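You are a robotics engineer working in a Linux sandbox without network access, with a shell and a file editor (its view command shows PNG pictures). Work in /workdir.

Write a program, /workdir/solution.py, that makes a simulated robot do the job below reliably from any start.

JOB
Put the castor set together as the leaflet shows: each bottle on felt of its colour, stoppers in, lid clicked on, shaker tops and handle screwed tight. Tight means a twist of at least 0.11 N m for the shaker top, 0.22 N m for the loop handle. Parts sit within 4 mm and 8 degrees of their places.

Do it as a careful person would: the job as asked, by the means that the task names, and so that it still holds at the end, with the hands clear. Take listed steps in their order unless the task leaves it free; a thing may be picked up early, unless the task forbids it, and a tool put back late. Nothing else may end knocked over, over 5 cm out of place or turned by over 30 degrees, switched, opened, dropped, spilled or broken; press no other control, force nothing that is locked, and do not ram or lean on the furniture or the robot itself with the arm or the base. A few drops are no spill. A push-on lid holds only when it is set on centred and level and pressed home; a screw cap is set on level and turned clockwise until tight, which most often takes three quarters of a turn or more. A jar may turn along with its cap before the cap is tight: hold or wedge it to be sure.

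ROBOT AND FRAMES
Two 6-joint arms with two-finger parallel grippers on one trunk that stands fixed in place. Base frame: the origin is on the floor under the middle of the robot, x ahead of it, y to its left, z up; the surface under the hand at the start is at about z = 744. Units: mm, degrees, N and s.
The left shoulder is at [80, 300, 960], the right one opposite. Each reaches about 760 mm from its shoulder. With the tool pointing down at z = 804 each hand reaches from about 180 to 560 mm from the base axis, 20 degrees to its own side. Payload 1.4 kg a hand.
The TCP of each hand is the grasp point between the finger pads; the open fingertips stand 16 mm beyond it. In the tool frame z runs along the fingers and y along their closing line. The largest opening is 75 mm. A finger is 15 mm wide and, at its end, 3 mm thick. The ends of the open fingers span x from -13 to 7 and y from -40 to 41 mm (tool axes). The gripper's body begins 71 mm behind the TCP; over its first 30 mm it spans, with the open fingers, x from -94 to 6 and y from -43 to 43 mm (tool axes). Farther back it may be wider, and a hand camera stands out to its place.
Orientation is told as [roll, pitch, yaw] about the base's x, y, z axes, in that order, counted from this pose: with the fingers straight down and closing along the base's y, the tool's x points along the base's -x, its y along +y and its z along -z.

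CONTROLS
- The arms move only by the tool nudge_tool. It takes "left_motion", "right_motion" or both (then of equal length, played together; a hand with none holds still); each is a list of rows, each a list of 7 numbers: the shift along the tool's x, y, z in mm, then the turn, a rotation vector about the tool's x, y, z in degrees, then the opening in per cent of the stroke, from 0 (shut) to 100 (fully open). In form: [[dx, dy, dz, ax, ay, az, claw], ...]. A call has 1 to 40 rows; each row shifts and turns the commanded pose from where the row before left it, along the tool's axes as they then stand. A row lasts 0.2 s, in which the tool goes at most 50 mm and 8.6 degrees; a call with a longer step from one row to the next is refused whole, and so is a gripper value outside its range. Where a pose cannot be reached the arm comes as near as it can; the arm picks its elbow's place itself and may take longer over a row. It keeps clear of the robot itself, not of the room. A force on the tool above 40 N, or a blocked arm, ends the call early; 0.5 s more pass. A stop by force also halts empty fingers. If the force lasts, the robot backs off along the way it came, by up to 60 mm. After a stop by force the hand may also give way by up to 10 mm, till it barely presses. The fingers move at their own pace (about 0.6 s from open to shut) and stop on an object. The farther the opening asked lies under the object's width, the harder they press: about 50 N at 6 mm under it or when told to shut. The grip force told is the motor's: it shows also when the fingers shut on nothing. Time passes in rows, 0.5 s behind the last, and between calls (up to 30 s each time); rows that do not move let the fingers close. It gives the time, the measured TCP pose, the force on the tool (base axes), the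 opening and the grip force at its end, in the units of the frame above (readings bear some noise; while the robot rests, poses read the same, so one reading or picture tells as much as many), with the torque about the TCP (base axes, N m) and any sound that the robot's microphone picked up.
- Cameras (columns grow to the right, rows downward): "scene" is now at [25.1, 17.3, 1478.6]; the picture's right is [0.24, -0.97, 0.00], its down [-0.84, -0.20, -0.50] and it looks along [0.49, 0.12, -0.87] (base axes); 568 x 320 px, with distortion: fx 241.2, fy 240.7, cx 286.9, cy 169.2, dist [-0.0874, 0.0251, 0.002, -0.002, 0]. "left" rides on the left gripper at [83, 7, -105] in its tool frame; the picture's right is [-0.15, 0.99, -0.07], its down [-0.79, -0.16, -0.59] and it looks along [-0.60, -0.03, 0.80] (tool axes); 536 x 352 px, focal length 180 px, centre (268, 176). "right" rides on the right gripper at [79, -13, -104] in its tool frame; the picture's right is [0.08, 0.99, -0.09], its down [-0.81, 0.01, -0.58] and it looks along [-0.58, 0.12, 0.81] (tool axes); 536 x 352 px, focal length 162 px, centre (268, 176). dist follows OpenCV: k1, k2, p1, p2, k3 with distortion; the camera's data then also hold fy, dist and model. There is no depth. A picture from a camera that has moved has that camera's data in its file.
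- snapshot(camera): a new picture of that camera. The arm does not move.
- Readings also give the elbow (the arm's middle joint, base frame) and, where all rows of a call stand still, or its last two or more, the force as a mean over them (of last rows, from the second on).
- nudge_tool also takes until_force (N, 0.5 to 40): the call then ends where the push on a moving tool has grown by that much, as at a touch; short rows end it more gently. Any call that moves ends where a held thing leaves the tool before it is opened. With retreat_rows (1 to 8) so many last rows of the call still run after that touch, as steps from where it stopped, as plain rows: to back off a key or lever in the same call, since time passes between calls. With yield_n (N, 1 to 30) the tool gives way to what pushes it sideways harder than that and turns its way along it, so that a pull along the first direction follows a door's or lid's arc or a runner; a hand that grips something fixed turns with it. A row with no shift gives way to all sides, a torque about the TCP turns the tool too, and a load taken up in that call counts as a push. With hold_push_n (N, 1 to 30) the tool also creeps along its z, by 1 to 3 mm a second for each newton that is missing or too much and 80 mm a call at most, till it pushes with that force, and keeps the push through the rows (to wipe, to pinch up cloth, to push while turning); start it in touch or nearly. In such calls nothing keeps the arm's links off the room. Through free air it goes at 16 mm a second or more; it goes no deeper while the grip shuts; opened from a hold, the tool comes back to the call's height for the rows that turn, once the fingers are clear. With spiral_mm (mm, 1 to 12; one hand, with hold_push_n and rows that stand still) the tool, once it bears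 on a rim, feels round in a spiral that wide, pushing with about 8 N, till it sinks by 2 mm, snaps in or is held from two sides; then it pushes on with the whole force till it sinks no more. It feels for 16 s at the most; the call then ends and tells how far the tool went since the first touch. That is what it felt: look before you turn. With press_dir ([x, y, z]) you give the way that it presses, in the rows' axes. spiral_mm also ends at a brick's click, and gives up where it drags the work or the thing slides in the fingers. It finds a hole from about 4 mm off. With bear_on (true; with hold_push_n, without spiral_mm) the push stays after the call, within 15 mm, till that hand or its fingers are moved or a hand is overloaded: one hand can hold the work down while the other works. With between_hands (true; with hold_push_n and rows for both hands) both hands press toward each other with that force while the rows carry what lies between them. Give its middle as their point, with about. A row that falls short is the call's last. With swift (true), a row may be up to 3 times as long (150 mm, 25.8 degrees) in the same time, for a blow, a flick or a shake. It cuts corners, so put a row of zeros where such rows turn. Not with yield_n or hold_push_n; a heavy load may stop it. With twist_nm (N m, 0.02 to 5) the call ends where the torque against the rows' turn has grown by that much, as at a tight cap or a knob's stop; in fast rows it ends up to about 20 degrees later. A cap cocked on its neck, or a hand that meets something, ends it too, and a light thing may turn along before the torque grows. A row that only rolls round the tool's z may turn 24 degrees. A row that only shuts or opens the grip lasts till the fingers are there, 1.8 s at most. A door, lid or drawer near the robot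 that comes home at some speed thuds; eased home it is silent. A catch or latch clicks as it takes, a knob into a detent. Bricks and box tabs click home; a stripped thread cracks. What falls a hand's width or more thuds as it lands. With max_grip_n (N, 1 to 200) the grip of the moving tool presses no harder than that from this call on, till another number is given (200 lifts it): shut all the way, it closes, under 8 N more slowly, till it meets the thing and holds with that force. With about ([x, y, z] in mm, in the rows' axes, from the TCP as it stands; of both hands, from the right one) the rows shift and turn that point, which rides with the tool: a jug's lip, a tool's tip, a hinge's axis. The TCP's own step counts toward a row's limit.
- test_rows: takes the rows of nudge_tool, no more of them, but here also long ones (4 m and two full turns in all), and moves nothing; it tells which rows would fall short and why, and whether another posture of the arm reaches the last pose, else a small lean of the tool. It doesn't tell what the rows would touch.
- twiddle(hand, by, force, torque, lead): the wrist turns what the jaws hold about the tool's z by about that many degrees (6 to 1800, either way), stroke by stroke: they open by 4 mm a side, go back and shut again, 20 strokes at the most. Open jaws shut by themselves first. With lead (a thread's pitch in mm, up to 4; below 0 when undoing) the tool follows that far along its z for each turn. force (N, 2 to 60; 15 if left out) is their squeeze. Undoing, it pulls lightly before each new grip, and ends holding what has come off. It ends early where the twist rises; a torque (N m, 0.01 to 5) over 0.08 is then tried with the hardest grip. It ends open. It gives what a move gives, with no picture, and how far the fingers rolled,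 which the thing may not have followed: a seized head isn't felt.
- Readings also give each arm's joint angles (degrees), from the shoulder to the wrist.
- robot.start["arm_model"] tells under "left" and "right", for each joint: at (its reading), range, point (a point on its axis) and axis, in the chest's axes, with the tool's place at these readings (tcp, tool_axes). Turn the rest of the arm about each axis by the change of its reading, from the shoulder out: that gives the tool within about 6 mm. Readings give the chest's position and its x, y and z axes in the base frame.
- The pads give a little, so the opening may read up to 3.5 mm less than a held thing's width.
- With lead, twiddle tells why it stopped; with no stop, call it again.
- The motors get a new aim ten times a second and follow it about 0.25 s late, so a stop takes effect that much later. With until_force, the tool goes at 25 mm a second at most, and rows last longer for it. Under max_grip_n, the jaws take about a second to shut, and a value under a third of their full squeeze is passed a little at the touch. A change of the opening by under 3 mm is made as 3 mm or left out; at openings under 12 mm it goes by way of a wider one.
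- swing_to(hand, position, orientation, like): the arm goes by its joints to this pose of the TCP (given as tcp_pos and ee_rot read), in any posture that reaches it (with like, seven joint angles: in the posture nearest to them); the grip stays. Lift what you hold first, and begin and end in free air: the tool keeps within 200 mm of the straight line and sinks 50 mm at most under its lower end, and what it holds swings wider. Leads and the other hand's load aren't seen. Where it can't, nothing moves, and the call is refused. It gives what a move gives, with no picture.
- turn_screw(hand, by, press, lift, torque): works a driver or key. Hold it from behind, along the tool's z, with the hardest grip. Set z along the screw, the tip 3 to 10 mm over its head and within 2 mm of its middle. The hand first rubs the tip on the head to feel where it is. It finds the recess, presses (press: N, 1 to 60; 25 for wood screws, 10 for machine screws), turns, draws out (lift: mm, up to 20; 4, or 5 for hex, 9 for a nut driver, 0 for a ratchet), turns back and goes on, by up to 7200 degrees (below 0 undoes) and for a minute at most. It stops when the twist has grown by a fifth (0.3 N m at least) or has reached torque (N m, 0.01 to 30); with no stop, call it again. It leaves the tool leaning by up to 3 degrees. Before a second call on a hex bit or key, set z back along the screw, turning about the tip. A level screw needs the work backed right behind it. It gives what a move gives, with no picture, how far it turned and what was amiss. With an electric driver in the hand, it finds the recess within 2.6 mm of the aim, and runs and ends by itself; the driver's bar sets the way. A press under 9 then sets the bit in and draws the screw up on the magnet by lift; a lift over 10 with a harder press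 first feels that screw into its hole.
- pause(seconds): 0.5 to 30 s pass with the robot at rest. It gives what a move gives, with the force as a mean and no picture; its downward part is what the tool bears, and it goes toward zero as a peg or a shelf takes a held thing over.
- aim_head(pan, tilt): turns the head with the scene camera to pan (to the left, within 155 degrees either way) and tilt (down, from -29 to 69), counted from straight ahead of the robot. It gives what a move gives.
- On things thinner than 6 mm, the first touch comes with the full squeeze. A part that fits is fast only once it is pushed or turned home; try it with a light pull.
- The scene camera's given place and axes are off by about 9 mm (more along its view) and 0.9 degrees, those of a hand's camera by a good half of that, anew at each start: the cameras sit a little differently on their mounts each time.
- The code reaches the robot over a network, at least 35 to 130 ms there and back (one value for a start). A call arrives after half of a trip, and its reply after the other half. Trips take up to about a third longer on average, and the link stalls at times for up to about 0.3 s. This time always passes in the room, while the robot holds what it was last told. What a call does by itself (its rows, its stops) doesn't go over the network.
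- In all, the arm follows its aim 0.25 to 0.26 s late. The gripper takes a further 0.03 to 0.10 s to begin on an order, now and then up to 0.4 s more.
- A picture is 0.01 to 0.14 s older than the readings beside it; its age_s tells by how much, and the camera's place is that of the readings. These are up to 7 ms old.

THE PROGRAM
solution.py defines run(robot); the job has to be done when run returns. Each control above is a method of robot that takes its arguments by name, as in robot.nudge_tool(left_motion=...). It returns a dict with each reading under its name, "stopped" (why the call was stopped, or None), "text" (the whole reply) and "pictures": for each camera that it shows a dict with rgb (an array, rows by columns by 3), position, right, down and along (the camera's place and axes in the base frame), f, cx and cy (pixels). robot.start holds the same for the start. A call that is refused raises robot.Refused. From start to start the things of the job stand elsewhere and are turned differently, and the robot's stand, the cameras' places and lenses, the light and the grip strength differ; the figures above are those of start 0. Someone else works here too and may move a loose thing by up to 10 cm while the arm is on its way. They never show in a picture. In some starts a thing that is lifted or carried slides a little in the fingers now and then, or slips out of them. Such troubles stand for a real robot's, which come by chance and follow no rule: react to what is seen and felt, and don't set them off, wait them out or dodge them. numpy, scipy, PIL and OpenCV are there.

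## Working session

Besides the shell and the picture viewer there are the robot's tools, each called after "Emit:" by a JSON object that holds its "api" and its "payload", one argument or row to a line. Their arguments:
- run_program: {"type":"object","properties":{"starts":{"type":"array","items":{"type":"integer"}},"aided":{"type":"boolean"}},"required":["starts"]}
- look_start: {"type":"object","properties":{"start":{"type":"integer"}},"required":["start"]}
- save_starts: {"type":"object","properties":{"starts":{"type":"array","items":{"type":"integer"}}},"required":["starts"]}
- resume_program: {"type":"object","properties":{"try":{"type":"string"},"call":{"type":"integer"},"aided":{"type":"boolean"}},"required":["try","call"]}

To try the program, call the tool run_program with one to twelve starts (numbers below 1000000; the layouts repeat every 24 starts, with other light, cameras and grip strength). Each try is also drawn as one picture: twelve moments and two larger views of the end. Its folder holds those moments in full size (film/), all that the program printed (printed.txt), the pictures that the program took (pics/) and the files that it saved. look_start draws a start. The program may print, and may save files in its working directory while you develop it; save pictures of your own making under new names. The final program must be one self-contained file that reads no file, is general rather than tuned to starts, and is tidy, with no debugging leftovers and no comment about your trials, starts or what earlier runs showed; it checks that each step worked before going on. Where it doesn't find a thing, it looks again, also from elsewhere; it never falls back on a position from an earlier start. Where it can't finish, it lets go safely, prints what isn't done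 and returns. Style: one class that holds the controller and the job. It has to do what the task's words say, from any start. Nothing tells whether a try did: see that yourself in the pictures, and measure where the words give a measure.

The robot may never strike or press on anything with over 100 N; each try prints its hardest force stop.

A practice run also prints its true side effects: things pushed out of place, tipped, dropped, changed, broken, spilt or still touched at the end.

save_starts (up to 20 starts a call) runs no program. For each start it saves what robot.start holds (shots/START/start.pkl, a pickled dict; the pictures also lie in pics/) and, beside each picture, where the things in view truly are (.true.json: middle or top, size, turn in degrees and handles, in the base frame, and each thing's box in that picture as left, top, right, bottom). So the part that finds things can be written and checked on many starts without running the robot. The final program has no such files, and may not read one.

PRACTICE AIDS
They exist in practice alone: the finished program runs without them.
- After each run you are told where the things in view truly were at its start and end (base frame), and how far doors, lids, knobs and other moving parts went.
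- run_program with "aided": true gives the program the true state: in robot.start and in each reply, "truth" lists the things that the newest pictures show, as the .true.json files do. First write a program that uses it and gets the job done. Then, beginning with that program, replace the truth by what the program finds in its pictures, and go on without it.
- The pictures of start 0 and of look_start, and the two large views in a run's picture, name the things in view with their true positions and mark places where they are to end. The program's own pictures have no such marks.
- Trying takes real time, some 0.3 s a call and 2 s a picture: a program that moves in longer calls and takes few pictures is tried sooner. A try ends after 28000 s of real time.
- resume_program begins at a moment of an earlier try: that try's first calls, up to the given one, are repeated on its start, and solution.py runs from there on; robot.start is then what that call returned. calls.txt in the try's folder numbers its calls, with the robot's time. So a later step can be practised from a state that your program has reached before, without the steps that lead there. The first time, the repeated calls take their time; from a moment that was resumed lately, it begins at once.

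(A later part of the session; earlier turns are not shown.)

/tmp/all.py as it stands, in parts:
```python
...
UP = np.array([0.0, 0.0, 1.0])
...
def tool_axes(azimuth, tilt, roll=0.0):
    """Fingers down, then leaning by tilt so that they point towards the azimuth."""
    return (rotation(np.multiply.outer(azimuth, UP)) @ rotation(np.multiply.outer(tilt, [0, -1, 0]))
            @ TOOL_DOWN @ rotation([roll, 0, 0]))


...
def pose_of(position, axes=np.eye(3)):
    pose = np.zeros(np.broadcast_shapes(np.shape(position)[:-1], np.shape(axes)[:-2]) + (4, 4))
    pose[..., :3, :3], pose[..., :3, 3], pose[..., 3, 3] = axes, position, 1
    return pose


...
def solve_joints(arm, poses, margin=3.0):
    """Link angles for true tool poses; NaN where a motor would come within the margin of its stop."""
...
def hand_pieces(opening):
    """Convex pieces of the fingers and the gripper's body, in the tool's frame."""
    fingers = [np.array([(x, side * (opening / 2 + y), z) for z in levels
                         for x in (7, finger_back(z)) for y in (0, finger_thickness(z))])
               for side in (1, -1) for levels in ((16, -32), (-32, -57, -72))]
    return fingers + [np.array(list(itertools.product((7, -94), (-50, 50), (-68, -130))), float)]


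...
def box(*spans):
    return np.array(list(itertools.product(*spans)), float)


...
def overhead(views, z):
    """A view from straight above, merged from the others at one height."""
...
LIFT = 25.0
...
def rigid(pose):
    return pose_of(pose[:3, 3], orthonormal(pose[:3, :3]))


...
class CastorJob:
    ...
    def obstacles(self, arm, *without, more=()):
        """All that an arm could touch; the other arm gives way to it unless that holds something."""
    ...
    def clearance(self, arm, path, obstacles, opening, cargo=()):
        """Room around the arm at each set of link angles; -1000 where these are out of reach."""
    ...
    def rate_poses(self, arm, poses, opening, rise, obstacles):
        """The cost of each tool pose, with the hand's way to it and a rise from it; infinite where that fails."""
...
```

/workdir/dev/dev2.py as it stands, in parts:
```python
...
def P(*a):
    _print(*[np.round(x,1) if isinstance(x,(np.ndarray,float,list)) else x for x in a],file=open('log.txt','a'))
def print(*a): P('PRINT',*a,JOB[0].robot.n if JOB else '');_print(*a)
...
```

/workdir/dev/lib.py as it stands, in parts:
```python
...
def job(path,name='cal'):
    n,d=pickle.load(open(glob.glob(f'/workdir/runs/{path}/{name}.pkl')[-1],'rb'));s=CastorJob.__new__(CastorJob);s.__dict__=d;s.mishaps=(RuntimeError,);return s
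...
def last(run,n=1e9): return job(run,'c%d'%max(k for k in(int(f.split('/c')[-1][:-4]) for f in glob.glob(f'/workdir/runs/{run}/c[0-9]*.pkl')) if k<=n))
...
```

```bash
cd /workdir; cut -c1-160 runs/037_start1/log.txt; cd dev; export OPENBLAS_NUM_THREADS=1; python3 -c "
from lib import *
s=last('036_start1',200);print(s.things['holder'].pose, s.leaflet.round())
v=job('036_start1','sv').views;t=overhead(v,s.table+8);cv2.imwrite('/workdir/v.png',cv2.resize(t.rgb[::-1,::-1][:200,250:,::-1],None,fx=2.5,fy=2.5))"
```

```text
[ 2.4 74.6 46.7 15.7 90.  -0.1] [[   1.1    0.     0.2  724.1]
 [   0.2   -0.    -1.  -145.5]
 [   0.     1.1   -0.   761.9]
 [   0.     0.     0.     1. ]]
over [-1.8  2.3 21.7] 44 [-10.1  -1.1   1.5] [ 738. -215.  757.] 11.0 [ 57.  26. 147.]
set [-0.5 -0.5 15.1] 44 [-8.  -0.5  0.5] [ 738. -215.  757.] 11.0 [ 57.  26. 147.]
  press 123 [ 0.5  0.5 -1.1] -4,-1,6.6:4 -4,-1,6.1:5 -4,-1,6.0:8 0.0
press [-3.9 -1.2  5.8] 43 [0.2 0.2 8.3] [ 735. -216.  757.] 12.0 [ 57.  26. 147.]
15 [-7.3 -1.1  4.9] 46 [10.7 -0.5  0.5] [ 735. -216.  757.] 12.0 [ 57.  26. 147.]
30 [-20.9  -1.5   5.1] 46 [7.1 1.6 0.8] [ 735. -216.  757.] 12.0 [ 57.  26. 147.]
45 [-35.5  -1.9   5.1] 46 [ 9.6 -0.1  0.9] [ 735. -216.  757.] 12.0 [ 57.  26. 147.]
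60 [-52.   -2.7   5.9] 46 [ 8.4 -0.5  0.6] [ 735. -216.  757.] 12.0 [ 57.  26. 147.]
75 [-66.5  -3.4   5.9] 46 [ 8.6 -0.1  1. ] [ 735. -216.  757.] 12.0 [ 57.  26. 147.]
90 [-78.9  -4.    6.3] 46 [ 7.9 -0.1  1.7] [ 735. -216.  757.] 12.0 [ 57.  26. 147.]
up [-77.4  -3.7  36.2] 46 [-0.2 -0.3 -3.2] [ 735. -216.  757.] 12.0 [ 57.  26. 147.]
[[   0.28    1.03    0.    654.99]
 [  -1.03    0.28    0.   -269.73]
 [   0.      0.      1.07  746.34]
 [   0.      0.      0.      1.  ]] [[ 720.  131.  733.]
 [ 717.  130.  735.]
 [ 878.  181. 1013.]
 [ 875.  180. 1015.]
 [ 855. -290.  733.]
 [ 851. -291.  735.]
 [1013. -239. 1013.]
 [1010. -240. 1015.]]
```

View /workdir/v.png

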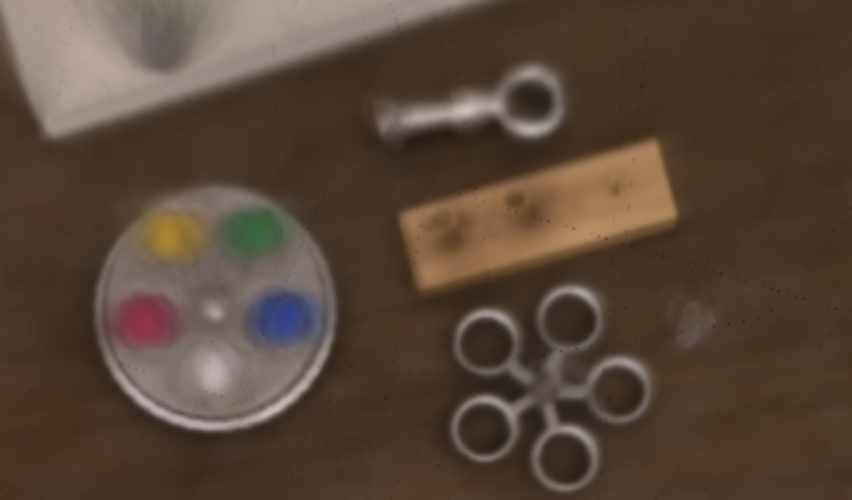

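```bash
cd /workdir/dev; export OPENBLAS_NUM_THREADS=1; cat > c13.py <<'E'
from lib import *
for n in(120,2000):
  s=last('036_start1',n);t=s.things['handle'];a=s.arms['right'];t.pose=t.pose if t.pose is not None else t.last_pose;ob=s.obstacles(a,t);R=[]
  for z in(28,34,40):
    ti,az=box([70.,80,90,100,110],np.arange(0,360,5.)).T;A=tool_axes(az,ti)
    G=pose_of(UP*z*s.scale-A@[-1,0,12.5],A);P=rigid(t.pose)@G
    for ex in(8,14):
        op=12.5*s.scale+ex;c=s.rate_poses(a,P,op,LIFT,ob);q=solve_joints(a,P,3)
        gr=s.table+.5-P[:,2,3]-(P[:,2,:3]@np.vstack(hand_pieces(op)[:2]).T).min(-1)
        gr2=s.table+.5-P[:,2,3]-(P[:,2,:3]@np.vstack(hand_pieces(op)[:4]).T).min(-1)
        room=s.clearance(a,q,ob,op)
        for i in sorted(np.nonzero(~np.isnan(q[:,0]))[0],key=lambda i:(c[i],gr2[i]-room[i]))[:2]: print(n,z,ex,ti[i],az[i],'roll %.0f'%np.degrees(np.arcsin(P[i,2,1])),q[i].round(),'graze %.1f %.1f room %.1f cost %.1f'%(gr[i],gr2[i],room[i],c[i]))
E
python3 c13.py
```

```text
120 28 8 90.0 310.0 roll 40 [ 5. 76. 45. 19. 86. 88.] graze -17.2 -1.5 room 7.2 cost 16.8
120 28 8 100.0 305.0 roll 35 [ 8. 81. 32. 33. 98. 90.] graze -15.6 -1.6 room 7.4 cost 16.9
120 28 14 100.0 305.0 roll 35 [ 8. 81. 32. 33. 98. 90.] graze -17.3 0.1 room 5.7 cost 18.6
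120 28 14 90.0 310.0 roll 40 [ 5. 76. 45. 19. 86. 88.] graze -19.1 0.5 room 5.3 cost 18.8
120 34 8 90.0 310.0 roll 40 [ 5. 77. 45. 20. 85. 87.] graze -17.0 -1.3 room 7.0 cost 16.9
120 34 8 100.0 310.0 roll 40 [ 8. 74. 49. 18. 97. 90.] graze -16.4 -0.7 room 6.5 cost 17.1
120 34 14 100.0 305.0 roll 35 [ 8. 81. 31. 33. 97. 90.] graze -17.1 0.3 room 5.5 cost 18.9
120 34 14 90.0 310.0 roll 40 [ 5. 77. 45. 20. 85. 87.] graze -18.9 0.7 room 5.1 cost 19.1
120 40 8 90.0 310.0 roll 40 [ 4. 77. 44. 20. 85. 87.] graze -16.8 -1.1 room 6.8 cost 17.1
120 40 8 100.0 310.0 roll 40 [ 7. 74. 49. 18. 97. 89.] graze -16.2 -0.5 room 6.3 cost 17.3
120 40 14 100.0 305.0 roll 35 [ 7. 81. 31. 33. 97. 89.] graze -16.9 0.5 room 5.3 cost 19.3
120 40 14 90.0 310.0 roll 40 [ 4. 77. 44. 20. 85. 87.] graze -18.7 0.8 room 4.9 cost 19.5
2000 28 8 90.0 310.0 roll 40 [ 5. 77. 44. 21. 85. 87.] graze -17.6 -2.1 room 7.8 cost 16.1
2000 28 8 90.0 315.0 roll 45 [ 5. 73. 56.  8. 85. 88.] graze -18.5 -1.4 room 5.2 cost 20.5
2000 28 14 90.0 310.0 roll 40 [ 5. 77. 44. 21. 85. 87.] graze -19.5 -0.2 room 5.9 cost 17.8
2000 28 14 90.0 315.0 roll 45 [ 5. 73. 56.  8. 85. 88.] graze -20.6 0.7 room 5.0 cost 20.8
2000 34 8 90.0 310.0 roll 40 [ 4. 77. 44. 21. 85. 87.] graze -17.4 -1.9 room 7.6 cost 16.3
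2000 34 8 100.0 310.0 roll 40 [ 8. 74. 48. 19. 97. 89.] graze -16.8 -1.4 room 7.2 cost 16.4
2000 34 14 90.0 310.0 roll 40 [ 4. 77. 44. 21. 85. 87.] graze -19.3 0.0 room 5.7 cost 18.1
2000 34 14 100.0 310.0 roll 40 [ 8. 74. 48. 19. 97. 89.] graze -18.8 0.5 room 5.3 cost 18.4
2000 40 8 90.0 310.0 roll 40 [ 4. 77. 43. 21. 84. 86.] graze -17.2 -1.7 room 7.4 cost 16.5
2000 40 8 100.0 310.0 roll 40 [ 7. 74. 48. 19. 96. 89.] graze -16.6 -1.1 room 7.0 cost 16.5
2000 40 14 90.0 310.0 roll 40 [ 4. 77. 43. 21. 84. 86.] graze -19.1 0.2 room 5.5 cost 18.4
2000 40 14 100.0 310.0 roll 40 [ 7. 74. 48. 19. 96. 89.] graze -18.5 0.8 room 5.1 cost 18.7
```

```bash
cd /workdir && ls && ls src dev && wc -l src/*.py && cat mk.sh
```

```text
__pycache__
dev
m0.png
m1.png
mk.sh
pics
runs
shots
show.py
solution.py
src
start0
tr.py
v.png
v2.png
dev:
H.pkl
a1.py
a10.py
a11.py
a12.py
a13.py
a14.py
a15.py
a16.py
a17.py
a18.py
a19.py
a2.py
a20.py
a21.py
a22.py
a23.py
a24.py
a25.py
a26.py
a27.py
a28.py
a29.py
a3.py
a30.py
a31.py
a32.py
a33.py
a34.py
a35.py
a4.py
a40.py
a41.py
a42.py
a43.py
a44.py
a45.py
a46.py
a5.py
a6.py
a7.py
a8.py
a9.py
b1.py
b10.py
b11.py
b12.py
b2.py
b3.py
b4.py
b5.py
b6.py
b7.py
b8.py
b9.py
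base.py
c1.py
c10.py
c11.py
c12.py
c13.py
c2.py
c3.py
c4.py
c5.py
c6.py
c7.py
c8.py
c9.py
dev2.py
devhead.py
drag.py
e1.py
e10.py
e11.py
e12.py
e13.py
e14.py
e15.py
e15s.py
e16.py
e16s.py
e2.py
e20.py
e3.py
e4.py
e5.py
e6.py
e7.py
e8.py
e9.py
ed.py
fake.py
full.py
harness.py
held.pkl
lib.py
scene.py
sfm.py
sfm6.pkl
smoke.py
sv
t.py
util.py
v10b.pkl
v6.pkl

src:
a_geom.py
b_arm.py
c_cam.py
d_shapes.py
e_fit.py
f_find.py
g_parts.py
m_control.py
n_survey.py
p_plan.py
q_hand.py
r_fasten.py
s_job.py
z_run.py
   116 src/a_geom.py
   249 src/b_arm.py
   194 src/c_cam.py
   113 src/d_shapes.py
   165 src/e_fit.py
   152 src/f_find.py
   107 src/g_parts.py
   235 src/m_control.py
   268 src/n_survey.py
   119 src/p_plan.py
   219 src/q_hand.py
    79 src/r_fasten.py
    90 src/s_job.py
     3 src/z_run.py
  2109 total
#!/bin/bash
cd /workdir; if [ -z "$1" ]; then cat src/[a-z]_*.py > solution.py; else cat src/[a-y]_*.py dev/harness.py dev/dev2.py dev/$1.py > solution.py; fi; python3 -m py_compile solution.py && wc -l solution.py
```

```bash
cd /workdir && cat src/a_geom.py src/b_arm.py src/c_cam.py src/d_shapes.py
```

```text
"""Assembles the castor set: frame, five bottles, stoppers, shaker tops, lid and handle.

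The arms are first calibrated from their own hand cameras.  Every part is then located by
fitting its outline to several pictures, and every step is checked before the next begins.
Lengths are in mm and angles in degrees; part dimensions are given for a set of scale 1.
"""
import contextlib
import functools
import itertools
from types import SimpleNamespace as Record

import cv2
import numpy as np
from numpy.linalg import inv as inverse
from scipy import ndimage, sparse
from scipy.linalg import block_diag
from scipy.optimize import linear_sum_assignment
from scipy.sparse.csgraph import connected_components, dijkstra
from scipy.spatial import ConvexHull, cKDTree
from scipy.spatial.transform import Rotation

HANDS = ("left", "right")
SIDE = {"left": 1.0, "right": -1.0}
OTHER = {"left": "right", "right": "left"}
UP = np.array([0.0, 0.0, 1.0])
TOOL_DOWN = np.diag([-1.0, 1.0, -1.0])


# ---------------------------------------------------------------- geometry

def vec(*values):
    return np.array(values, float)


def length(v):
    return np.linalg.norm(v, axis=-1)


def unit(v):
    return v / np.maximum(length(v), 1e-9)[..., None]


def wrap(angle, period=360.0):
    return (angle + period / 2) % period - period / 2


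def heading(v):
    return np.degrees(np.arctan2(v[..., 1], v[..., 0]))


def bearing(angle):
    """Level unit vector(s) at the given heading."""
    a = np.radians(angle)
    return np.stack([np.cos(a), np.sin(a), np.zeros_like(a)], -1)


def rotation(turn):
    turn = np.radians(np.asarray(turn, float))
    angle, cross = length(turn)[..., None, None], skew(unit(turn))
    return np.eye(3) + np.sin(angle) * cross + (1 - np.cos(angle)) * (cross @ cross)


def turn_of(matrix):
    axis = vec(matrix[2, 1] - matrix[1, 2], matrix[0, 2] - matrix[2, 0], matrix[1, 0] - matrix[0, 1])
    return unit(axis) * np.degrees(np.arctan2(length(axis), np.trace(matrix) - 1))


def turn_between(a, b):
    """The shortest turn that takes direction a to direction b."""
    axis = np.cross(a, b)
    return unit(axis) * np.degrees(np.arctan2(length(axis), a @ b))


def tool_axes(azimuth, tilt, roll=0.0):
    """Fingers down, then leaning by tilt so that they point towards the azimuth."""
    return (rotation(np.multiply.outer(azimuth, UP)) @ rotation(np.multiply.outer(tilt, [0, -1, 0]))
            @ TOOL_DOWN @ rotation([roll, 0, 0]))


def skew(v):
    m = np.zeros(v.shape[:-1] + (3, 3))
    m[..., 0, 1], m[..., 0, 2], m[..., 1, 2] = -v[..., 2], v[..., 1], -v[..., 0]
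    return m - np.swapaxes(m, -1, -2)


def pose_of(position, axes=np.eye(3)):
    pose = np.zeros(np.broadcast_shapes(np.shape(position)[:-1], np.shape(axes)[:-2]) + (4, 4))
    pose[..., :3, :3], pose[..., :3, 3], pose[..., 3, 3] = axes, position, 1
    return pose


def apply(pose, points):
    """One pose applied to many points, or many poses to one point."""
    points = np.asarray(points, float)
    return (points @ pose[:3, :3].T if pose.ndim == 2 else pose[..., :3, :3] @ points) + pose[..., :3, 3]


def shifted(pose, shift):
    return pose_of(shift) @ pose


def turned(pose, turn, about):
    r = rotation(turn)
    return pose_of(about - r @ about, r) @ pose


def blend(a, b, share):
    turn, share = turn_of(b[:3, :3] @ inverse(a[:3, :3])), np.asarray(share)[..., None]
    return pose_of(a[:3, 3] + share * (b[:3, 3] - a[:3, 3]), rotation(turn * share) @ a[:3, :3])


def orthonormal(axes):
    u, _, vt = np.linalg.svd(axes)
    return u @ vt


# ---------------------------------------------------------------- arm model

JOINTS = [0, 1, 3, 4, 5, 6]
STRAIGHT_AHEAD = vec(0, 0, 90, 0, 90, 0)
FULL_OPENING = 75.0
STIFFNESS = np.radians(vec(80, 80, 80, 10, 10, 10))     # N m per degree of lag
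FRICTION = vec(0.42, 0.5, 0.6, 1.1, 1.0, 0.85)         # lag of a sliding joint ...
FRICTION_PER_NM = vec(0.1, 0.125, 0.1, 0.4, 0.5, 0.5)   # ... and how it grows with the load
HOLDING_LEAD = 0.55                                     # share of it that keeps a resting joint's play taken up
PRESSING_LEAD = vec(0.55, 1, 0.8, 0.4, 0.55, 0.55)      # shares that make the stiff joints give way first
AIM_NOISE = vec(0.55, 0.55, 0.55, 0.1, 0.1, 0.1)        # scatter of the tool's aim from call to call
RUN_UP = vec(0.5, 0.7, 1.0, 1.0, 0.7, 0.7)              # the least step that surely makes a joint slide
PITCH_JOINTS = vec(0, 1, 1, 1, 0, 0) > 0
SWING = vec(1, 1, 0.9, 0.8, 0.7, 0.6)                   # how much a degree of each joint counts in a way's length
PARKED = vec(-35, -25, 85, 75, 90, 0)
DETOURS = np.c_[[40, 90, 150, 40, 90, 150, 200, 120], [0, 0, 0, 25, 50, 60, 90, 150], np.zeros(8)]   # up, in, aside
TABLE_LEEWAY = 5.0                                      # the table's height is better known than other obstacles
# Calibration vector: joint zeros, flex per N m and backlash, then the camera's and the base's offsets.
JOINT_ERRORS, CAM_SHIFT, CAM_TURN, BASE_SHIFT, BASE_TURN = (
    slice(0, 18), slice(18, 21), slice(21, 24), slice(24, 27), slice(27, 30))
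CAL_PRIOR = np.r_[np.zeros(6), 0.07, 0.05, 0.05, 0.3, 0.3, 0.3, 0.13, 0.12, 0.12, 0.11, 0.1, 0.06, np.zeros(12)]
CAL_SIGMA = np.r_[0.01, 1, 1, 3, 2, 2, 0.03, 0.03, 0.03, 0.12, 0.12, 0.12, np.full(6, 0.05),
                  3.5, 3.5, 3.5, 0.35, 0.35, 0.35, 20, 20, 20, 2, 2, 2]
SLACK_SIGMA = 0.04                                      # what the calibration leaves open of a joint's angle


def read_pose(reading, hand):
    axes = Rotation.from_euler("xyz", reading[hand + "_ee_rot"], degrees=True).as_matrix()
    return pose_of(reading[hand + "_tcp_pos"], axes @ TOOL_DOWN)


def make_arm(start, hand):
    model, chest = start["arm_model"][hand], np.array(start["chest position"])
    angles = np.array(model["at"])[JOINTS]
    arm = Record(
        hand=hand, reference=angles, limits=np.array(model["range"], float)[JOINTS],
        axes=unit(np.array(model["axis"])[JOINTS]), points=np.array(model["point"])[JOINTS] + chest,
        tool=pose_of(np.array(model["tcp"]) + chest, orthonormal(np.array(model["tool_axes"]).T)),
        mount=inverse(read_pose(start, hand)) @ told_pose(start["pictures"][hand]), cal=CAL_PRIOR.copy(),
        motors=angles.copy(), aim=angles.copy(), way=np.ones(6),
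        lags=np.r_[FRICTION, np.zeros(7)], lag_doubt=np.diag(np.r_[np.full(12, 0.2 ** 2), 0]),
        opening=start[hand + "_grip_width"], claw=FULL_OPENING, held=None, grip=None)
    arm.command = arm.tool
    arm.tool, arm.points, arm.axes = chain(arm, STRAIGHT_AHEAD)
    arm.reference = STRAIGHT_AHEAD
    arm.limits[0, 1] = 80                                 # the arm stays clear of the head's mast
    arm.limits[2, 0] = 24                                 # the elbow stays bent
    return arm


def chain(arm, q):
    """Tool pose, and a point and the direction of each joint axis."""
    turns = rotation((q - arm.reference)[..., None] * arm.axes)
    r, t, points, axes = np.broadcast_to(np.eye(3), q.shape[:-1] + (3, 3)), np.zeros(3), [], []
    for j in range(6):
        points.append(r @ arm.points[j] + t)
        axes.append(r @ arm.axes[j])
        r = r @ turns[..., j, :, :]
        t = points[j] - r @ arm.points[j]
    return pose_of(t, r) @ arm.tool, np.stack(points, -2), np.stack(axes, -2)


def jacobian(points, axes, at):
    """Shift (mm) and turn (degrees) at a point for one degree of each joint."""
    return np.vstack([np.radians(skew(axes) @ (at - points)[..., None])[..., 0].T, axes.T])


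def solve_joints(arm, poses, margin=3.0):
    """Link angles for true tool poses; NaN where a motor would come within the margin of its stop."""
    motion = inverse(arm_base(arm)) @ poses @ inverse(arm.tool)
    centre = vec(*arm.points[4, :2], arm.points[5, 2])
    wrist = apply(motion, centre) - arm.points[0]
    axes = rotation(-heading(wrist)[..., None] * UP) @ motion[..., :3, :3]
    pitch = np.arctan2(-axes[..., 2, 0], axes[..., 0, 0])
    yaw, roll = np.arcsin(np.clip(axes[..., 1, 0], -1, 1)), np.arctan2(-axes[..., 1, 2], axes[..., 1, 1])
    # In the arm's upright plane, as complex numbers: outwards and down.
    shoulder, upper, fore, last = np.diff(np.vstack([arm.points[:4], centre]) @ [1, 0, -1j])
    span = length(wrist[..., :2]) - 1j * wrist[..., 2] - shoulder - last * np.exp(1j * pitch)
    cosine = (abs(span) ** 2 - abs(upper) ** 2 - abs(fore) ** 2) / (2 * abs(upper * fore))
    elbow = np.arccos(np.clip(cosine, -1, 1)) - np.angle(fore / upper)
    lean = np.angle(span) - np.angle(upper + fore * np.exp(1j * elbow))
    q = np.stack([np.radians(heading(wrist)), lean, elbow, pitch - lean - elbow, yaw, roll], -1)
    q = STRAIGHT_AHEAD + wrap(np.degrees(q)) * np.sign(arm.axes.sum(1))
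    room = np.minimum(q - arm.cal[:6] - arm.limits[:, 0], arm.limits[:, 1] - q + arm.cal[:6])
    return np.where(room.min(-1, keepdims=True) > margin, q, np.nan)


def read_motors(arm, reading):
    """Motor angles, refined by the tool position, which is told more finely."""
    q = np.array(reading[arm.hand + "_joint angles"])[JOINTS]
    now, points, axes = chain(arm, q)
    told = read_pose(reading, arm.hand)
    weights = vec(0.4, 0.4, 0.4, 1, 1, 1)
    error = np.r_[told[:3, 3] - now[:3, 3], turn_of(told[:3, :3] @ now[:3, :3].T)] * weights
    jac = jacobian(points, axes, now[:3, 3]) * weights[:, None]
    return q + np.linalg.solve(jac.T @ jac + np.eye(6), jac.T @ error)


def holding_torque(arm, q):
    """Torque (N m) with which each motor carries the arm's weight."""
    tool, p, axes = chain(arm, q)
    links = [(1.3, (p[1] + p[2]) / 2), (1.0, (p[2] + p[3]) / 2), (0.47, 0.3 * p[3] + 0.7 * p[4]),
             (0.4, p[5]), (0.7, apply(tool, [-35, 0, -95]))]
    torque = np.zeros(6)
    for j, (mass, centre) in enumerate(links, 2):
        lever = centre - p[:j]
        torque[:j] += 9.81e-3 * mass * (axes[:j, 0] * lever[:, 1] - axes[:j, 1] * lever[:, 0])
    return torque


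def joint_error_basis(arm, motors, lag):
    """Maps the joint part of the calibration vector to link angle minus motor angle."""
    torque = holding_torque(arm, motors) + STIFFNESS * lag
    return np.hstack([np.eye(6), -np.diag(torque), -np.diag(np.tanh(torque / 0.08))])


def link_angles(arm, motors, lag):
    return motors + joint_error_basis(arm, motors, lag) @ arm.cal[JOINT_ERRORS]


def camera_mount(arm):
    return pose_of(arm.mount[:3, 3] + arm.cal[CAM_SHIFT], rotation(arm.cal[CAM_TURN]) @ arm.mount[:3, :3])


def arm_base(arm):
    """Takes the arm model's frame to the frame of the table."""
    return shifted(turned(np.eye(4), arm.cal[BASE_TURN], arm.points[0]), arm.cal[BASE_SHIFT])


def joints_now(arm):
    return link_angles(arm, arm.motors, arm.aim - arm.motors)


def tool_at(arm, q):
    return arm_base(arm) @ chain(arm, q)[0]


def tool_now(arm):
    return tool_at(arm, joints_now(arm))


def tool_jacobian(arm, q, local=(0, 0, 0)):
    tool, points, axes = chain(arm, q)
    turn = arm_base(arm)[:3, :3]
    return block_diag(turn, turn) @ jacobian(points, axes, apply(tool, local))


def friction(arm, q):
    return arm.lags[:6] + FRICTION_PER_NM * np.abs(holding_torque(arm, q))


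def push_lag(arm, q, force, local=(0, 0, 0)):
    """The lag with which the motors exert a force at a point of the tool."""
    return tool_jacobian(arm, q, local)[:3].T @ np.degrees(force) / 1000 / STIFFNESS


def weight_lag(arm, q):
    return push_lag(arm, q, UP, apply(arm.grip, UP * arm.held.shape.height / 2)) if arm.held else np.zeros(6)


def resting_lag(arm, q):
    return arm.lags[6:12] + arm.lags[12] * weight_lag(arm, q)


def expect_weight(arm, weight):
    arm.lag_doubt[12], arm.lag_doubt[:, 12] = 0, 0
    arm.lags[12], arm.lag_doubt[12, 12] = weight, (0.4 * weight) ** 2


def learn_lags(arm, slid):
    """Kalman update of friction, bias and held weight from the joints that have just slid freely."""
    q = joints_now(arm)
    spread = np.linalg.pinv(tool_jacobian(arm, q)) * AIM_NOISE
    noise = (spread @ spread.T + 0.06 ** 2 * np.eye(6))[slid][:, slid]
    model = np.c_[np.diag(arm.way), np.eye(6), weight_lag(arm, q)][slid]
    surprise = (arm.aim - arm.motors - arm.way * friction(arm, q) - resting_lag(arm, q))[slid]
    weight = inverse(model @ arm.lag_doubt @ model.T + noise)
    if surprise @ weight @ surprise < 80:
        gain = arm.lag_doubt @ model.T @ weight
        arm.lags += gain @ surprise
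        arm.lag_doubt -= gain @ model @ arm.lag_doubt
    arm.lag_doubt[6:12, 6:12] += 0.02 ** 2 * np.eye(6)


def aim_for(arm, q, lead):
    """The motors' aim that holds the links at q while leading them by so many degrees."""
    lag = lead + resting_lag(arm, q)
    return 2 * q - link_angles(arm, q, lag) + lag


def eased(rows):
    """Shares of a way that start and end gently."""
    t = np.linspace(0, 1, int(rows) + 3)[1:]
    return t - 0.12 * np.sin(2 * np.pi * t)


def run_up(jac):
    """A small step of all joints that lowers the tool a little and hardly moves it sideways."""
    steps = box(*[(1, -1)] * 6) * RUN_UP
    steps = steps[steps[:, 0] > 0]
    shifts = [(steps * group) @ jac[:3].T for group in (PITCH_JOINTS, ~PITCH_JOINTS)]
    return steps[sum(length(shift[:, :2]) + 3 * np.maximum(shift[:, 2], 0) for shift in shifts).argmin()]


def finger_thickness(z):
    return np.interp(z, [-57, 16], [24, 3])


def finger_back(z):
    return np.interp(z, [-56, -49, -32, 16], [-93, -68, -42, -8])


def hand_pieces(opening):
    """Convex pieces of the fingers and the gripper's body, in the tool's frame."""
    fingers = [np.array([(x, side * (opening / 2 + y), z) for z in levels
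                         for x in (7, finger_back(z)) for y in (0, finger_thickness(z))])
               for side in (1, -1) for levels in ((16, -32), (-32, -57, -72))]
    return fingers + [np.array(list(itertools.product((7, -94), (-50, 50), (-68, -130))), float)]


def gripper_balls(opening):
    """Balls (x, y, z, radius) in the tool's frame that cover the gripper."""
    balls = [(x, y, -86, 24) for x in (-75, -45, -12) for y in (-34, 0, 34)] + [(-44, 0, -115, 34), (-44, 0, -165, 45)]
    for z in (14.5, 9, 3, -4, -13, -24, -37, -52, -63):
        r = finger_thickness(z) / 2
        for x in np.linspace(7 - r, finger_back(z) + r, int((7 - finger_back(z)) / (r + 4)) + 1):
            balls += [(x, side * (opening / 2 + r), z, r) for side in (1, -1)]
    return np.array(balls)


def arm_balls(arm, path, opening, cargo=()):
    """Centres (for each set of link angles) and radii of the balls that cover forearm, hand, camera and cargo."""
    tool, points, _ = chain(arm, path)
    camera = apply(camera_mount(arm), [0, 0, -12])
    bracket = np.c_[np.linspace([0, 0, -122], camera, 5), [10, 10, 10, 10, 21]]
    balls = np.vstack([gripper_balls(opening), bracket, *cargo])
    centres = balls[:, :3] @ np.swapaxes(tool[:, :3, :3], 1, 2) + tool[:, None, :3, 3]
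    links = np.array([[0, 0, 1], [0, 1, 0], [0.3, 0.7, 0], [0.6, 0.4, 0], [1, 0, 0]]) @ points[:, 2:5]
    return apply(arm_base(arm), np.concatenate([centres, links], 1)), np.r_[balls[:, 3], np.full(5, 52)]
< truncated lines 356-383 >
...s the view's pose; returns its derivatives by the arm's calibration and by its own slack."""
    arm = view.arm
    tool, points, axes = chain(arm, view.motors + view.basis @ arm.cal[JOINT_ERRORS] + view.slack)
    base = arm_base(arm)
    view.tool = base @ tool
    view.pose = view.tool @ camera_mount(arm)
    points = apply(base, points)
    jac = jacobian(points, axes @ base[:3, :3].T, view.pose[:3, 3])
    return np.hstack([jac @ view.basis, block_diag(view.tool[:3, :3], view.tool[:3, :3]), np.eye(6, 3),
                      jacobian(points[[0, 0, 0]], np.eye(3), view.pose[:3, 3])]), jac


def project(view, points):
    local = (points - view.pose[:3, 3]) @ view.pose[:3, :3]
    depth = local[..., 2:]
    return np.where(depth > 5, local[..., :2] / np.maximum(depth, 5) * view.f + view.centre, -1e4)


def rays(view, pixels):
    xy = (np.asarray(pixels, float) - view.centre) / view.f
    return unit(np.concatenate([xy, np.ones_like(xy[..., :1])], -1) @ view.pose[:3, :3].T)


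def at_height(view, pixels, z):
    d = rays(view, pixels)
    return view.pose[:3, 3] + d * (z - view.pose[2, 3]) / np.minimum(d[..., 2:], -1e-3)


def sight(tool, spots):
    """Roughly how well a hand's camera shows spots; its fingers hide one side of the picture."""
    x, y, z = (apply(inverse(tool), spots) - [80, 0, -105]).T
    distance = np.sqrt(x * x + y * y + z * z)
    return ((x < 0.1 * z) & (x > -0.8 * z) & (abs(y) < 0.7 * distance)) * np.minimum(280 / distance, 1) ** 2


def find_features(view):
    grey = cv2.cvtColor(view.rgb, cv2.COLOR_RGB2GRAY)
    sift = cv2.SIFT_create(1500, 3, 0.01, enable_precise_upscale=True)
    keys, codes = sift.detectAndCompute(grey, cv2.erode(view.clear, np.ones((7, 7))))
    keep = [i for i, key in enumerate(keys) if key.size < 10]
    if not keep:
        return np.zeros((0, 2)), np.zeros((0, 128), np.float32)
    return np.array([keys[i].pt for i in keep]), np.sqrt(codes[keep] / codes[keep].sum(1, keepdims=True))


def match_features(view_a, view_b, features_a, features_b, calibrated):
    """Index pairs of features that show the same point."""
    (pixels_a, codes_a), (pixels_b, codes_b) = features_a, features_b
    none = np.zeros((0, 2), int)
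    if min(len(codes_a), len(codes_b)) < 20:
        return none
    rays_a, rays_b = rays(view_a, pixels_a).astype(np.float32), rays(view_b, pixels_b).astype(np.float32)
    base = unit(view_b.pose[:3, 3] - view_a.pose[:3, 3]).astype(np.float32)
    alike = codes_a @ codes_b.T
    a, b = np.arange(len(alike)), alike.argmax(1)
    best = alike[a, b]
    keep = alike.max(0)[b] == best
    alike[a, b] = 0
    keep &= 1 - best < (0.8 if calibrated else 0.62) * (1 - alike.max(1))
    off_plane = np.abs((np.cross(base, rays_a) * rays_b[b]).sum(1))
    keep &= off_plane < (0.006 if calibrated else 0.2)
    keep &= (rays_a - rays_b[b]) @ base > (0 if calibrated else -0.1)
    a, b = a[keep], b[keep]
    if len(a) >= 12 and not calibrated:
        _, good = cv2.findEssentialMat((pixels_a[a] - view_a.centre) / view_a.f,
                                       (pixels_b[b] - view_b.centre) / view_b.f,
                                       np.eye(3), cv2.USAC_FAST, 0.99, 0.006)
        if good is None:
            return none
        a, b = a[good.ravel() > 0], b[good.ravel() > 0]
    return np.c_[a, b] if len(a) >= (6 if calibrated else 12) else none


def link_tracks(views, features, calibrated):
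    """Sightings of common points, as arrays of view number, point number and image coordinates."""
    first = np.cumsum([0] + [len(pixels) for pixels, _ in features])
    pairs = np.vstack([match_features(views[i], views[j], features[i], features[j], calibrated) + first[[i, j]]
                       for i, j in itertools.combinations(range(len(views)), 2)])
    graph = sparse.coo_matrix((np.ones(len(pairs)), pairs.T), shape=(first[-1], first[-1]))
    track = connected_components(graph, directed=False)[1]
    seen_by = np.repeat(np.arange(len(views)), np.diff(first))
    xy = np.vstack([(pixels - view.centre) / view.f for view, (pixels, _) in zip(views, features)])
    count = np.bincount(track)[track]
    distinct = np.bincount(np.unique(np.c_[track, seen_by], axis=0)[:, 0])[track]
    keep = (count >= 2) & (distinct >= 0.9 * count)
    return seen_by[keep], np.unique(track[keep], return_inverse=True)[1], xy[keep]


def sum_by(index, values, size):
    total = np.zeros((size,) + values.shape[1:])
    np.add.at(total, index, values)
    return total


def adjust_bundle(arms, views, tracks, tolerances):
    """Fits the arms' calibration to the tracks.  Returns the points that several views agree on."""
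    seen_by, point, xy = tracks
    first = np.unique(point, return_index=True)[1]
    n, m, size = len(views), len(first), len(CAL_PRIOR)
    anchors = np.array([view.pose for view in views])[seen_by[first]]
    anchor = anchors[point]
    places = np.c_[xy[first], np.full(m, 2.0)]            # direction and inverse depth (1/m) from the anchor
    focal = np.array([view.f for view in views])[seen_by]
    prior_weight = np.r_[np.tile(CAL_SIGMA, len(arms)), np.full(6 * n, SLACK_SIGMA)] ** -2.0
    for round_, tolerance in enumerate([20.0] * 4 + list(tolerances)):
        by_unknowns = np.zeros((6 * n, len(prior_weight)))
        for i, view in enumerate(views):
            by_cal, by_slack = place_view(view)
            rows = by_unknowns[6 * i:6 * i + 6]
            rows[:, len(arms) * size + 6 * i:][:, :6] = by_slack
            rows[:, HANDS.index(view.arm.hand) * size:][:, :size] = by_cal
        pose = np.array([view.pose for view in views])[seen_by]
        back = np.swapaxes(pose[:, :3, :3], 1, 2)
        spread = np.concatenate([anchor[:, :3, :2], (anchor[:, :3, 3:] - pose[:, :3, 3:]) / 1000], 2)
        ray = np.einsum("nij,nj->ni", spread, places[point]) + anchor[:, :3, 2]
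        local = np.einsum("nij,nj->ni", back, ray)
        depth = np.maximum(local[:, 2], 0.1)
        image = local[:, :2] / depth[:, None]
        residual = (image - xy) * focal[:, None]
        miss = length(residual)
        weight = (local[:, 2] > 0.1) / np.hypot(tolerance, miss)
        lens = np.concatenate([np.broadcast_to(np.eye(2), (len(xy), 2, 2)), -image[..., None]], 2)
        by_ray = lens @ back * (focal / depth * weight)[:, None, None]
        by_place = by_ray @ spread
        by_pose = np.concatenate([-by_ray * places[point, 2, None, None] / 1000, np.radians(by_ray @ skew(ray))], 2)
        residual = residual * weight[:, None]
        place_cov = inverse(sum_by(point, np.swapaxes(by_place, 1, 2) @ by_place, m) + 0.3 * np.eye(3))
        place_grad = sum_by(point, np.einsum("nij,ni->nj", by_place, residual), m)
        if round_ >= 4:                                   # the first rounds only triangulate
            mixed = sum_by(seen_by * m + point, np.swapaxes(by_pose, 1, 2) @ by_place, n * m).reshape(n, m, 6, 3)
            gain = (mixed @ place_cov).transpose(0, 2, 1, 3).reshape(6 * n, -1)
            mixed = mixed.transpose(0, 2, 1, 3).reshape(6 * n, -1)
            normal = block_diag(*sum_by(seen_by, np.swapaxes(by_pose, 1, 2) @ by_pose, n)) - gain @ mixed.T
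            grad = sum_by(seen_by, np.einsum("nij,ni->nj", by_pose, residual), n).ravel() - gain @ place_grad.ravel()
            for i, view in enumerate(views):              # the fingertips lie near where they are read
                tip, block = view.tool[:3, 3], slice(6 * i, 6 * i + 6)
                by_camera = np.hstack([np.eye(3), -np.radians(skew(tip - view.pose[:3, 3]))]) / 8
                normal[block, block] += by_camera.T @ by_camera
                grad[block] += by_camera.T @ (tip - chain(view.arm, view.motors)[0][:3, 3]) / 8
            off_prior = np.concatenate([arm.cal - CAL_PRIOR for arm in arms] + [view.slack for view in views])
            step = -np.linalg.solve(by_unknowns.T @ normal @ by_unknowns + np.diag(prior_weight),
                                    by_unknowns.T @ grad + prior_weight * off_prior)
            for i, arm in enumerate(arms):
                arm.cal += step[i * size:(i + 1) * size]
            for view, change in zip(views, step[len(arms) * size:].reshape(n, 6)):
                view.slack += change
            place_grad += (mixed.T @ (by_unknowns @ step)).reshape(m, 3)
        places -= np.einsum("nij,nj->ni", place_cov, place_grad)
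        places[:, 2] = np.clip(places[:, 2], 0.01, 12)
    for view in views:
        place_view(view)
    world = anchors[:, :3, 3] + np.einsum("nij,nj->ni", anchors[:, :3, :3],
                                          np.c_[places[:, :2], np.ones(m)]) * 1000 / places[:, 2:]
    sure = np.bincount(point[miss < 0.8], minlength=m) >= 3
    return world[sure]


def calibrate(arms, views, first_time):
    """Calibrates the arms from the views; returns the points that several of them show."""
    features = [find_features(view) for view in views]
    if first_time:
        adjust_bundle(arms, views, link_tracks(views, features, False), np.geomspace(8, 0.5, 16))
    return adjust_bundle(arms, views, link_tracks(views, features, True), np.geomspace(1.0, 0.3, 14))


def fit_plane(points, tolerance):
    """The upward normal of the plane that holds most of the points, and those points."""
    if len(points) < 8:
        raise RuntimeError("the table and the leaflet were not seen")
    a, b, c = points[np.random.default_rng(0).integers(len(points), size=(3, 3000))]
    normals = unit(np.cross(b - a, c - a))
    near = np.abs(normals @ points.T - (normals * a).sum(1)[:, None]) < tolerance * length(normals)[:, None]
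    points = points[near[near.sum(1).argmax()]]
    normal = np.linalg.svd(points - points.mean(0), full_matrices=False)[2][2]
    return normal * np.sign(normal[2]), points


# ---------------------------------------------------------------- the parts' shapes
# A shape has convex pieces, which fill its space; its outline is drawn from solids and wires.

MAP_STEP = 2.0
WORK_AREA = ((210, -520), (830, 660))
LEAFLET = (420, 315)
TABLE_DEPTH = 450.0                                       # how far the table reaches in front of the leaflet
LOOP, LOOP_WIDTH, LOOP_WIRE = 112.0, 51.2, 7.6            # the handle's loop: height of its middle, and size
KNOB, KNOB_WIDTH = 21.5, 13.0                             # the lid's knob
SOCKETS = (vec(-70, 0, 0), vec(-10, 0, 0))
SEATS = {name: 55 * bearing(72.0 * i) for i, name in enumerate(("yellow", "red", "white", "blue", "green"))}


def circle(radius, z, centre=(0, 0, 0), count=24):
    return bearing(np.arange(count) * 360 / count) * radius + UP * z + centre


def hoop(section, centre=(0, 0, 0), count=48):
    """A round wire whose cross-section has the given (radius, height) corners."""
    return np.stack([circle(r, z, centre, count) for r, z in section], 1)


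def hoop_pieces(wire):
    return [np.vstack([wire[i - 4], wire[i]]) for i in range(0, len(wire), 4)]


def lathe(profile, centre=(0, 0, 0)):
    """Convex pieces of a turned body; the profile lists (radius, height) from the foot up."""
    return [np.vstack([circle(*low, centre), circle(*high, centre)]) for low, high in zip(profile, profile[1:])]


def box(*spans):
    return np.array(list(itertools.product(*spans)), float)


def spread(area, step, z):
    """A level grid over an area given by its lower and upper corner."""
    return box(*[np.arange(low, high + 1e-6, step) for low, high in zip(*area)], [z])


def skin_of(pieces, spacing=3.0):
    """Points that cover the surface of convex pieces."""
    points = []
    for piece in pieces:
        for corners in piece[ConvexHull(piece, qhull_options="QJ").simplices]:
            n = int(length(corners - np.roll(corners, 1, 0)).max() / spacing) + 1
            a, b = np.triu_indices(n + 1)
            points.append(np.c_[a, b - a, n - b] @ corners / n)
    return thinned(np.vstack(points), spacing)


def thinned(points, spacing):
    return points[np.unique(np.floor(points / spacing) @ [1, 1e3, 1e6], return_index=True)[1]]


def make_shape(profile, wires=(), more=(), solids=None):
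    pieces = lathe(profile) + list(more)
    skin = skin_of(pieces)
    return Record(pieces=pieces, solids=lathe(profile) if solids is None else solids, wires=list(wires), skin=skin,
                  profile=np.array(profile, float), height=skin[:, 2].max(), radius=length(skin[:, :2]).max())


def joined(shapes, poses):
    """The outline of several shapes as one."""
    return Record(solids=[apply(pose, solid) for shape, pose in zip(shapes, poses) for solid in shape.solids],
                  wires=[apply(pose, wire) for shape, pose in zip(shapes, poses) for wire in shape.wires])


def frame_shape():
    rings = [hoop([(20.3, 0), (20.3, 7.2), (24.2, 8.7), (24.2, 0)], seat) for seat in SEATS.values()]
    tops = [ring[:, 1:3] for ring in rings]
    spokes = [np.linspace(seat * 0.26, seat * 0.55, 8)[:, None] + np.cross(UP, unit(seat)) * [[3.2], [-3.2]] + UP * 7
              for seat in SEATS.values()]
    return make_shape([(13.5, 0), (13.5, 8), (11.7, 16), (12, 27.3)], tops + spokes + [hoop([(4.5, 26)], count=16),
                      hoop([(12, 27)], count=24)], [piece for ring in rings for piece in hoop_pieces(ring)])


def stand_shape():
    column = [(14, 15), (7, 26), (10, 34), (8, 39), (12, 43), (12, 45), (3.8, 45.1), (3.8, 83)]
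    plate = [(90, 0), (90, 7), (85, 15)]
    felts = [hoop([(19.5, 20.7)], seat) for seat in SEATS.values()]
    rims = [lathe([(23.5, 15), (22, 23)], seat)[0] for seat in SEATS.values()]
    return make_shape(column, felts + [hoop(plate[1:], count=96)], lathe(plate) + rims, lathe(column)[-3:])


def holder_shape():
    board = box((-100, 100), (-30, 30), (0, 12))
    sockets = [lathe([(11, 12), (11, 28)], at)[0] for at in SOCKETS]
    return make_shape([(1, 0), (1, 12)], [hoop([(6.8, 28)], at, 32) for at in SOCKETS],
                      [board, box((57, 63), (-3, 3), (12, 22))] + sockets, [board[1::2]])


def handle_shape():
    section = circle(LOOP_WIRE / 2, 0, count=8)[:, :2] + [(LOOP_WIDTH - LOOP_WIRE) / 2, 0]
    loop = hoop(section)[..., [0, 2, 1]] + UP * LOOP
    return make_shape([(12, 0), (12, 13), (7, 16), (6, 48), (11, 58), (11, 69), (5.5, 80), (4.5, 88)], [loop],
                      hoop_pieces(loop))


SHAPES = {
    "stand": stand_shape(),
    "frame": frame_shape(),
    "bottle": make_shape([(19, 0), (19, 58), (10, 86), (10, 104)], [hoop([(6.5, 104)])]),
    "shaker": make_shape([(19, 0), (19, 60), (12, 72), (12, 90)], [hoop([(8.5, 90)])]),
    "jar": make_shape([(19, 0), (19, 60), (15, 65), (15, 82)], [hoop([(12, 82)])]),
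    "stopper": make_shape([(6, 0), (6.5, 14), (9.8, 15), (9.8, 19), (7, 22), (11, 27), (10.5, 38), (4.5, 45)]),
    "top": make_shape([(15.7, 0), (15.5, 13), (14.3, 17), (11, 20.5), (6, 23)]),
    "lid": make_shape([(19, 0), (18.5, 13.5), (15, 18), (3, 22), (6.5, 27.5), (2.5, 33)], [hoop([(18.3, 13.5)])]),
    "handle": handle_shape(),
    "holder": holder_shape(),
}
```

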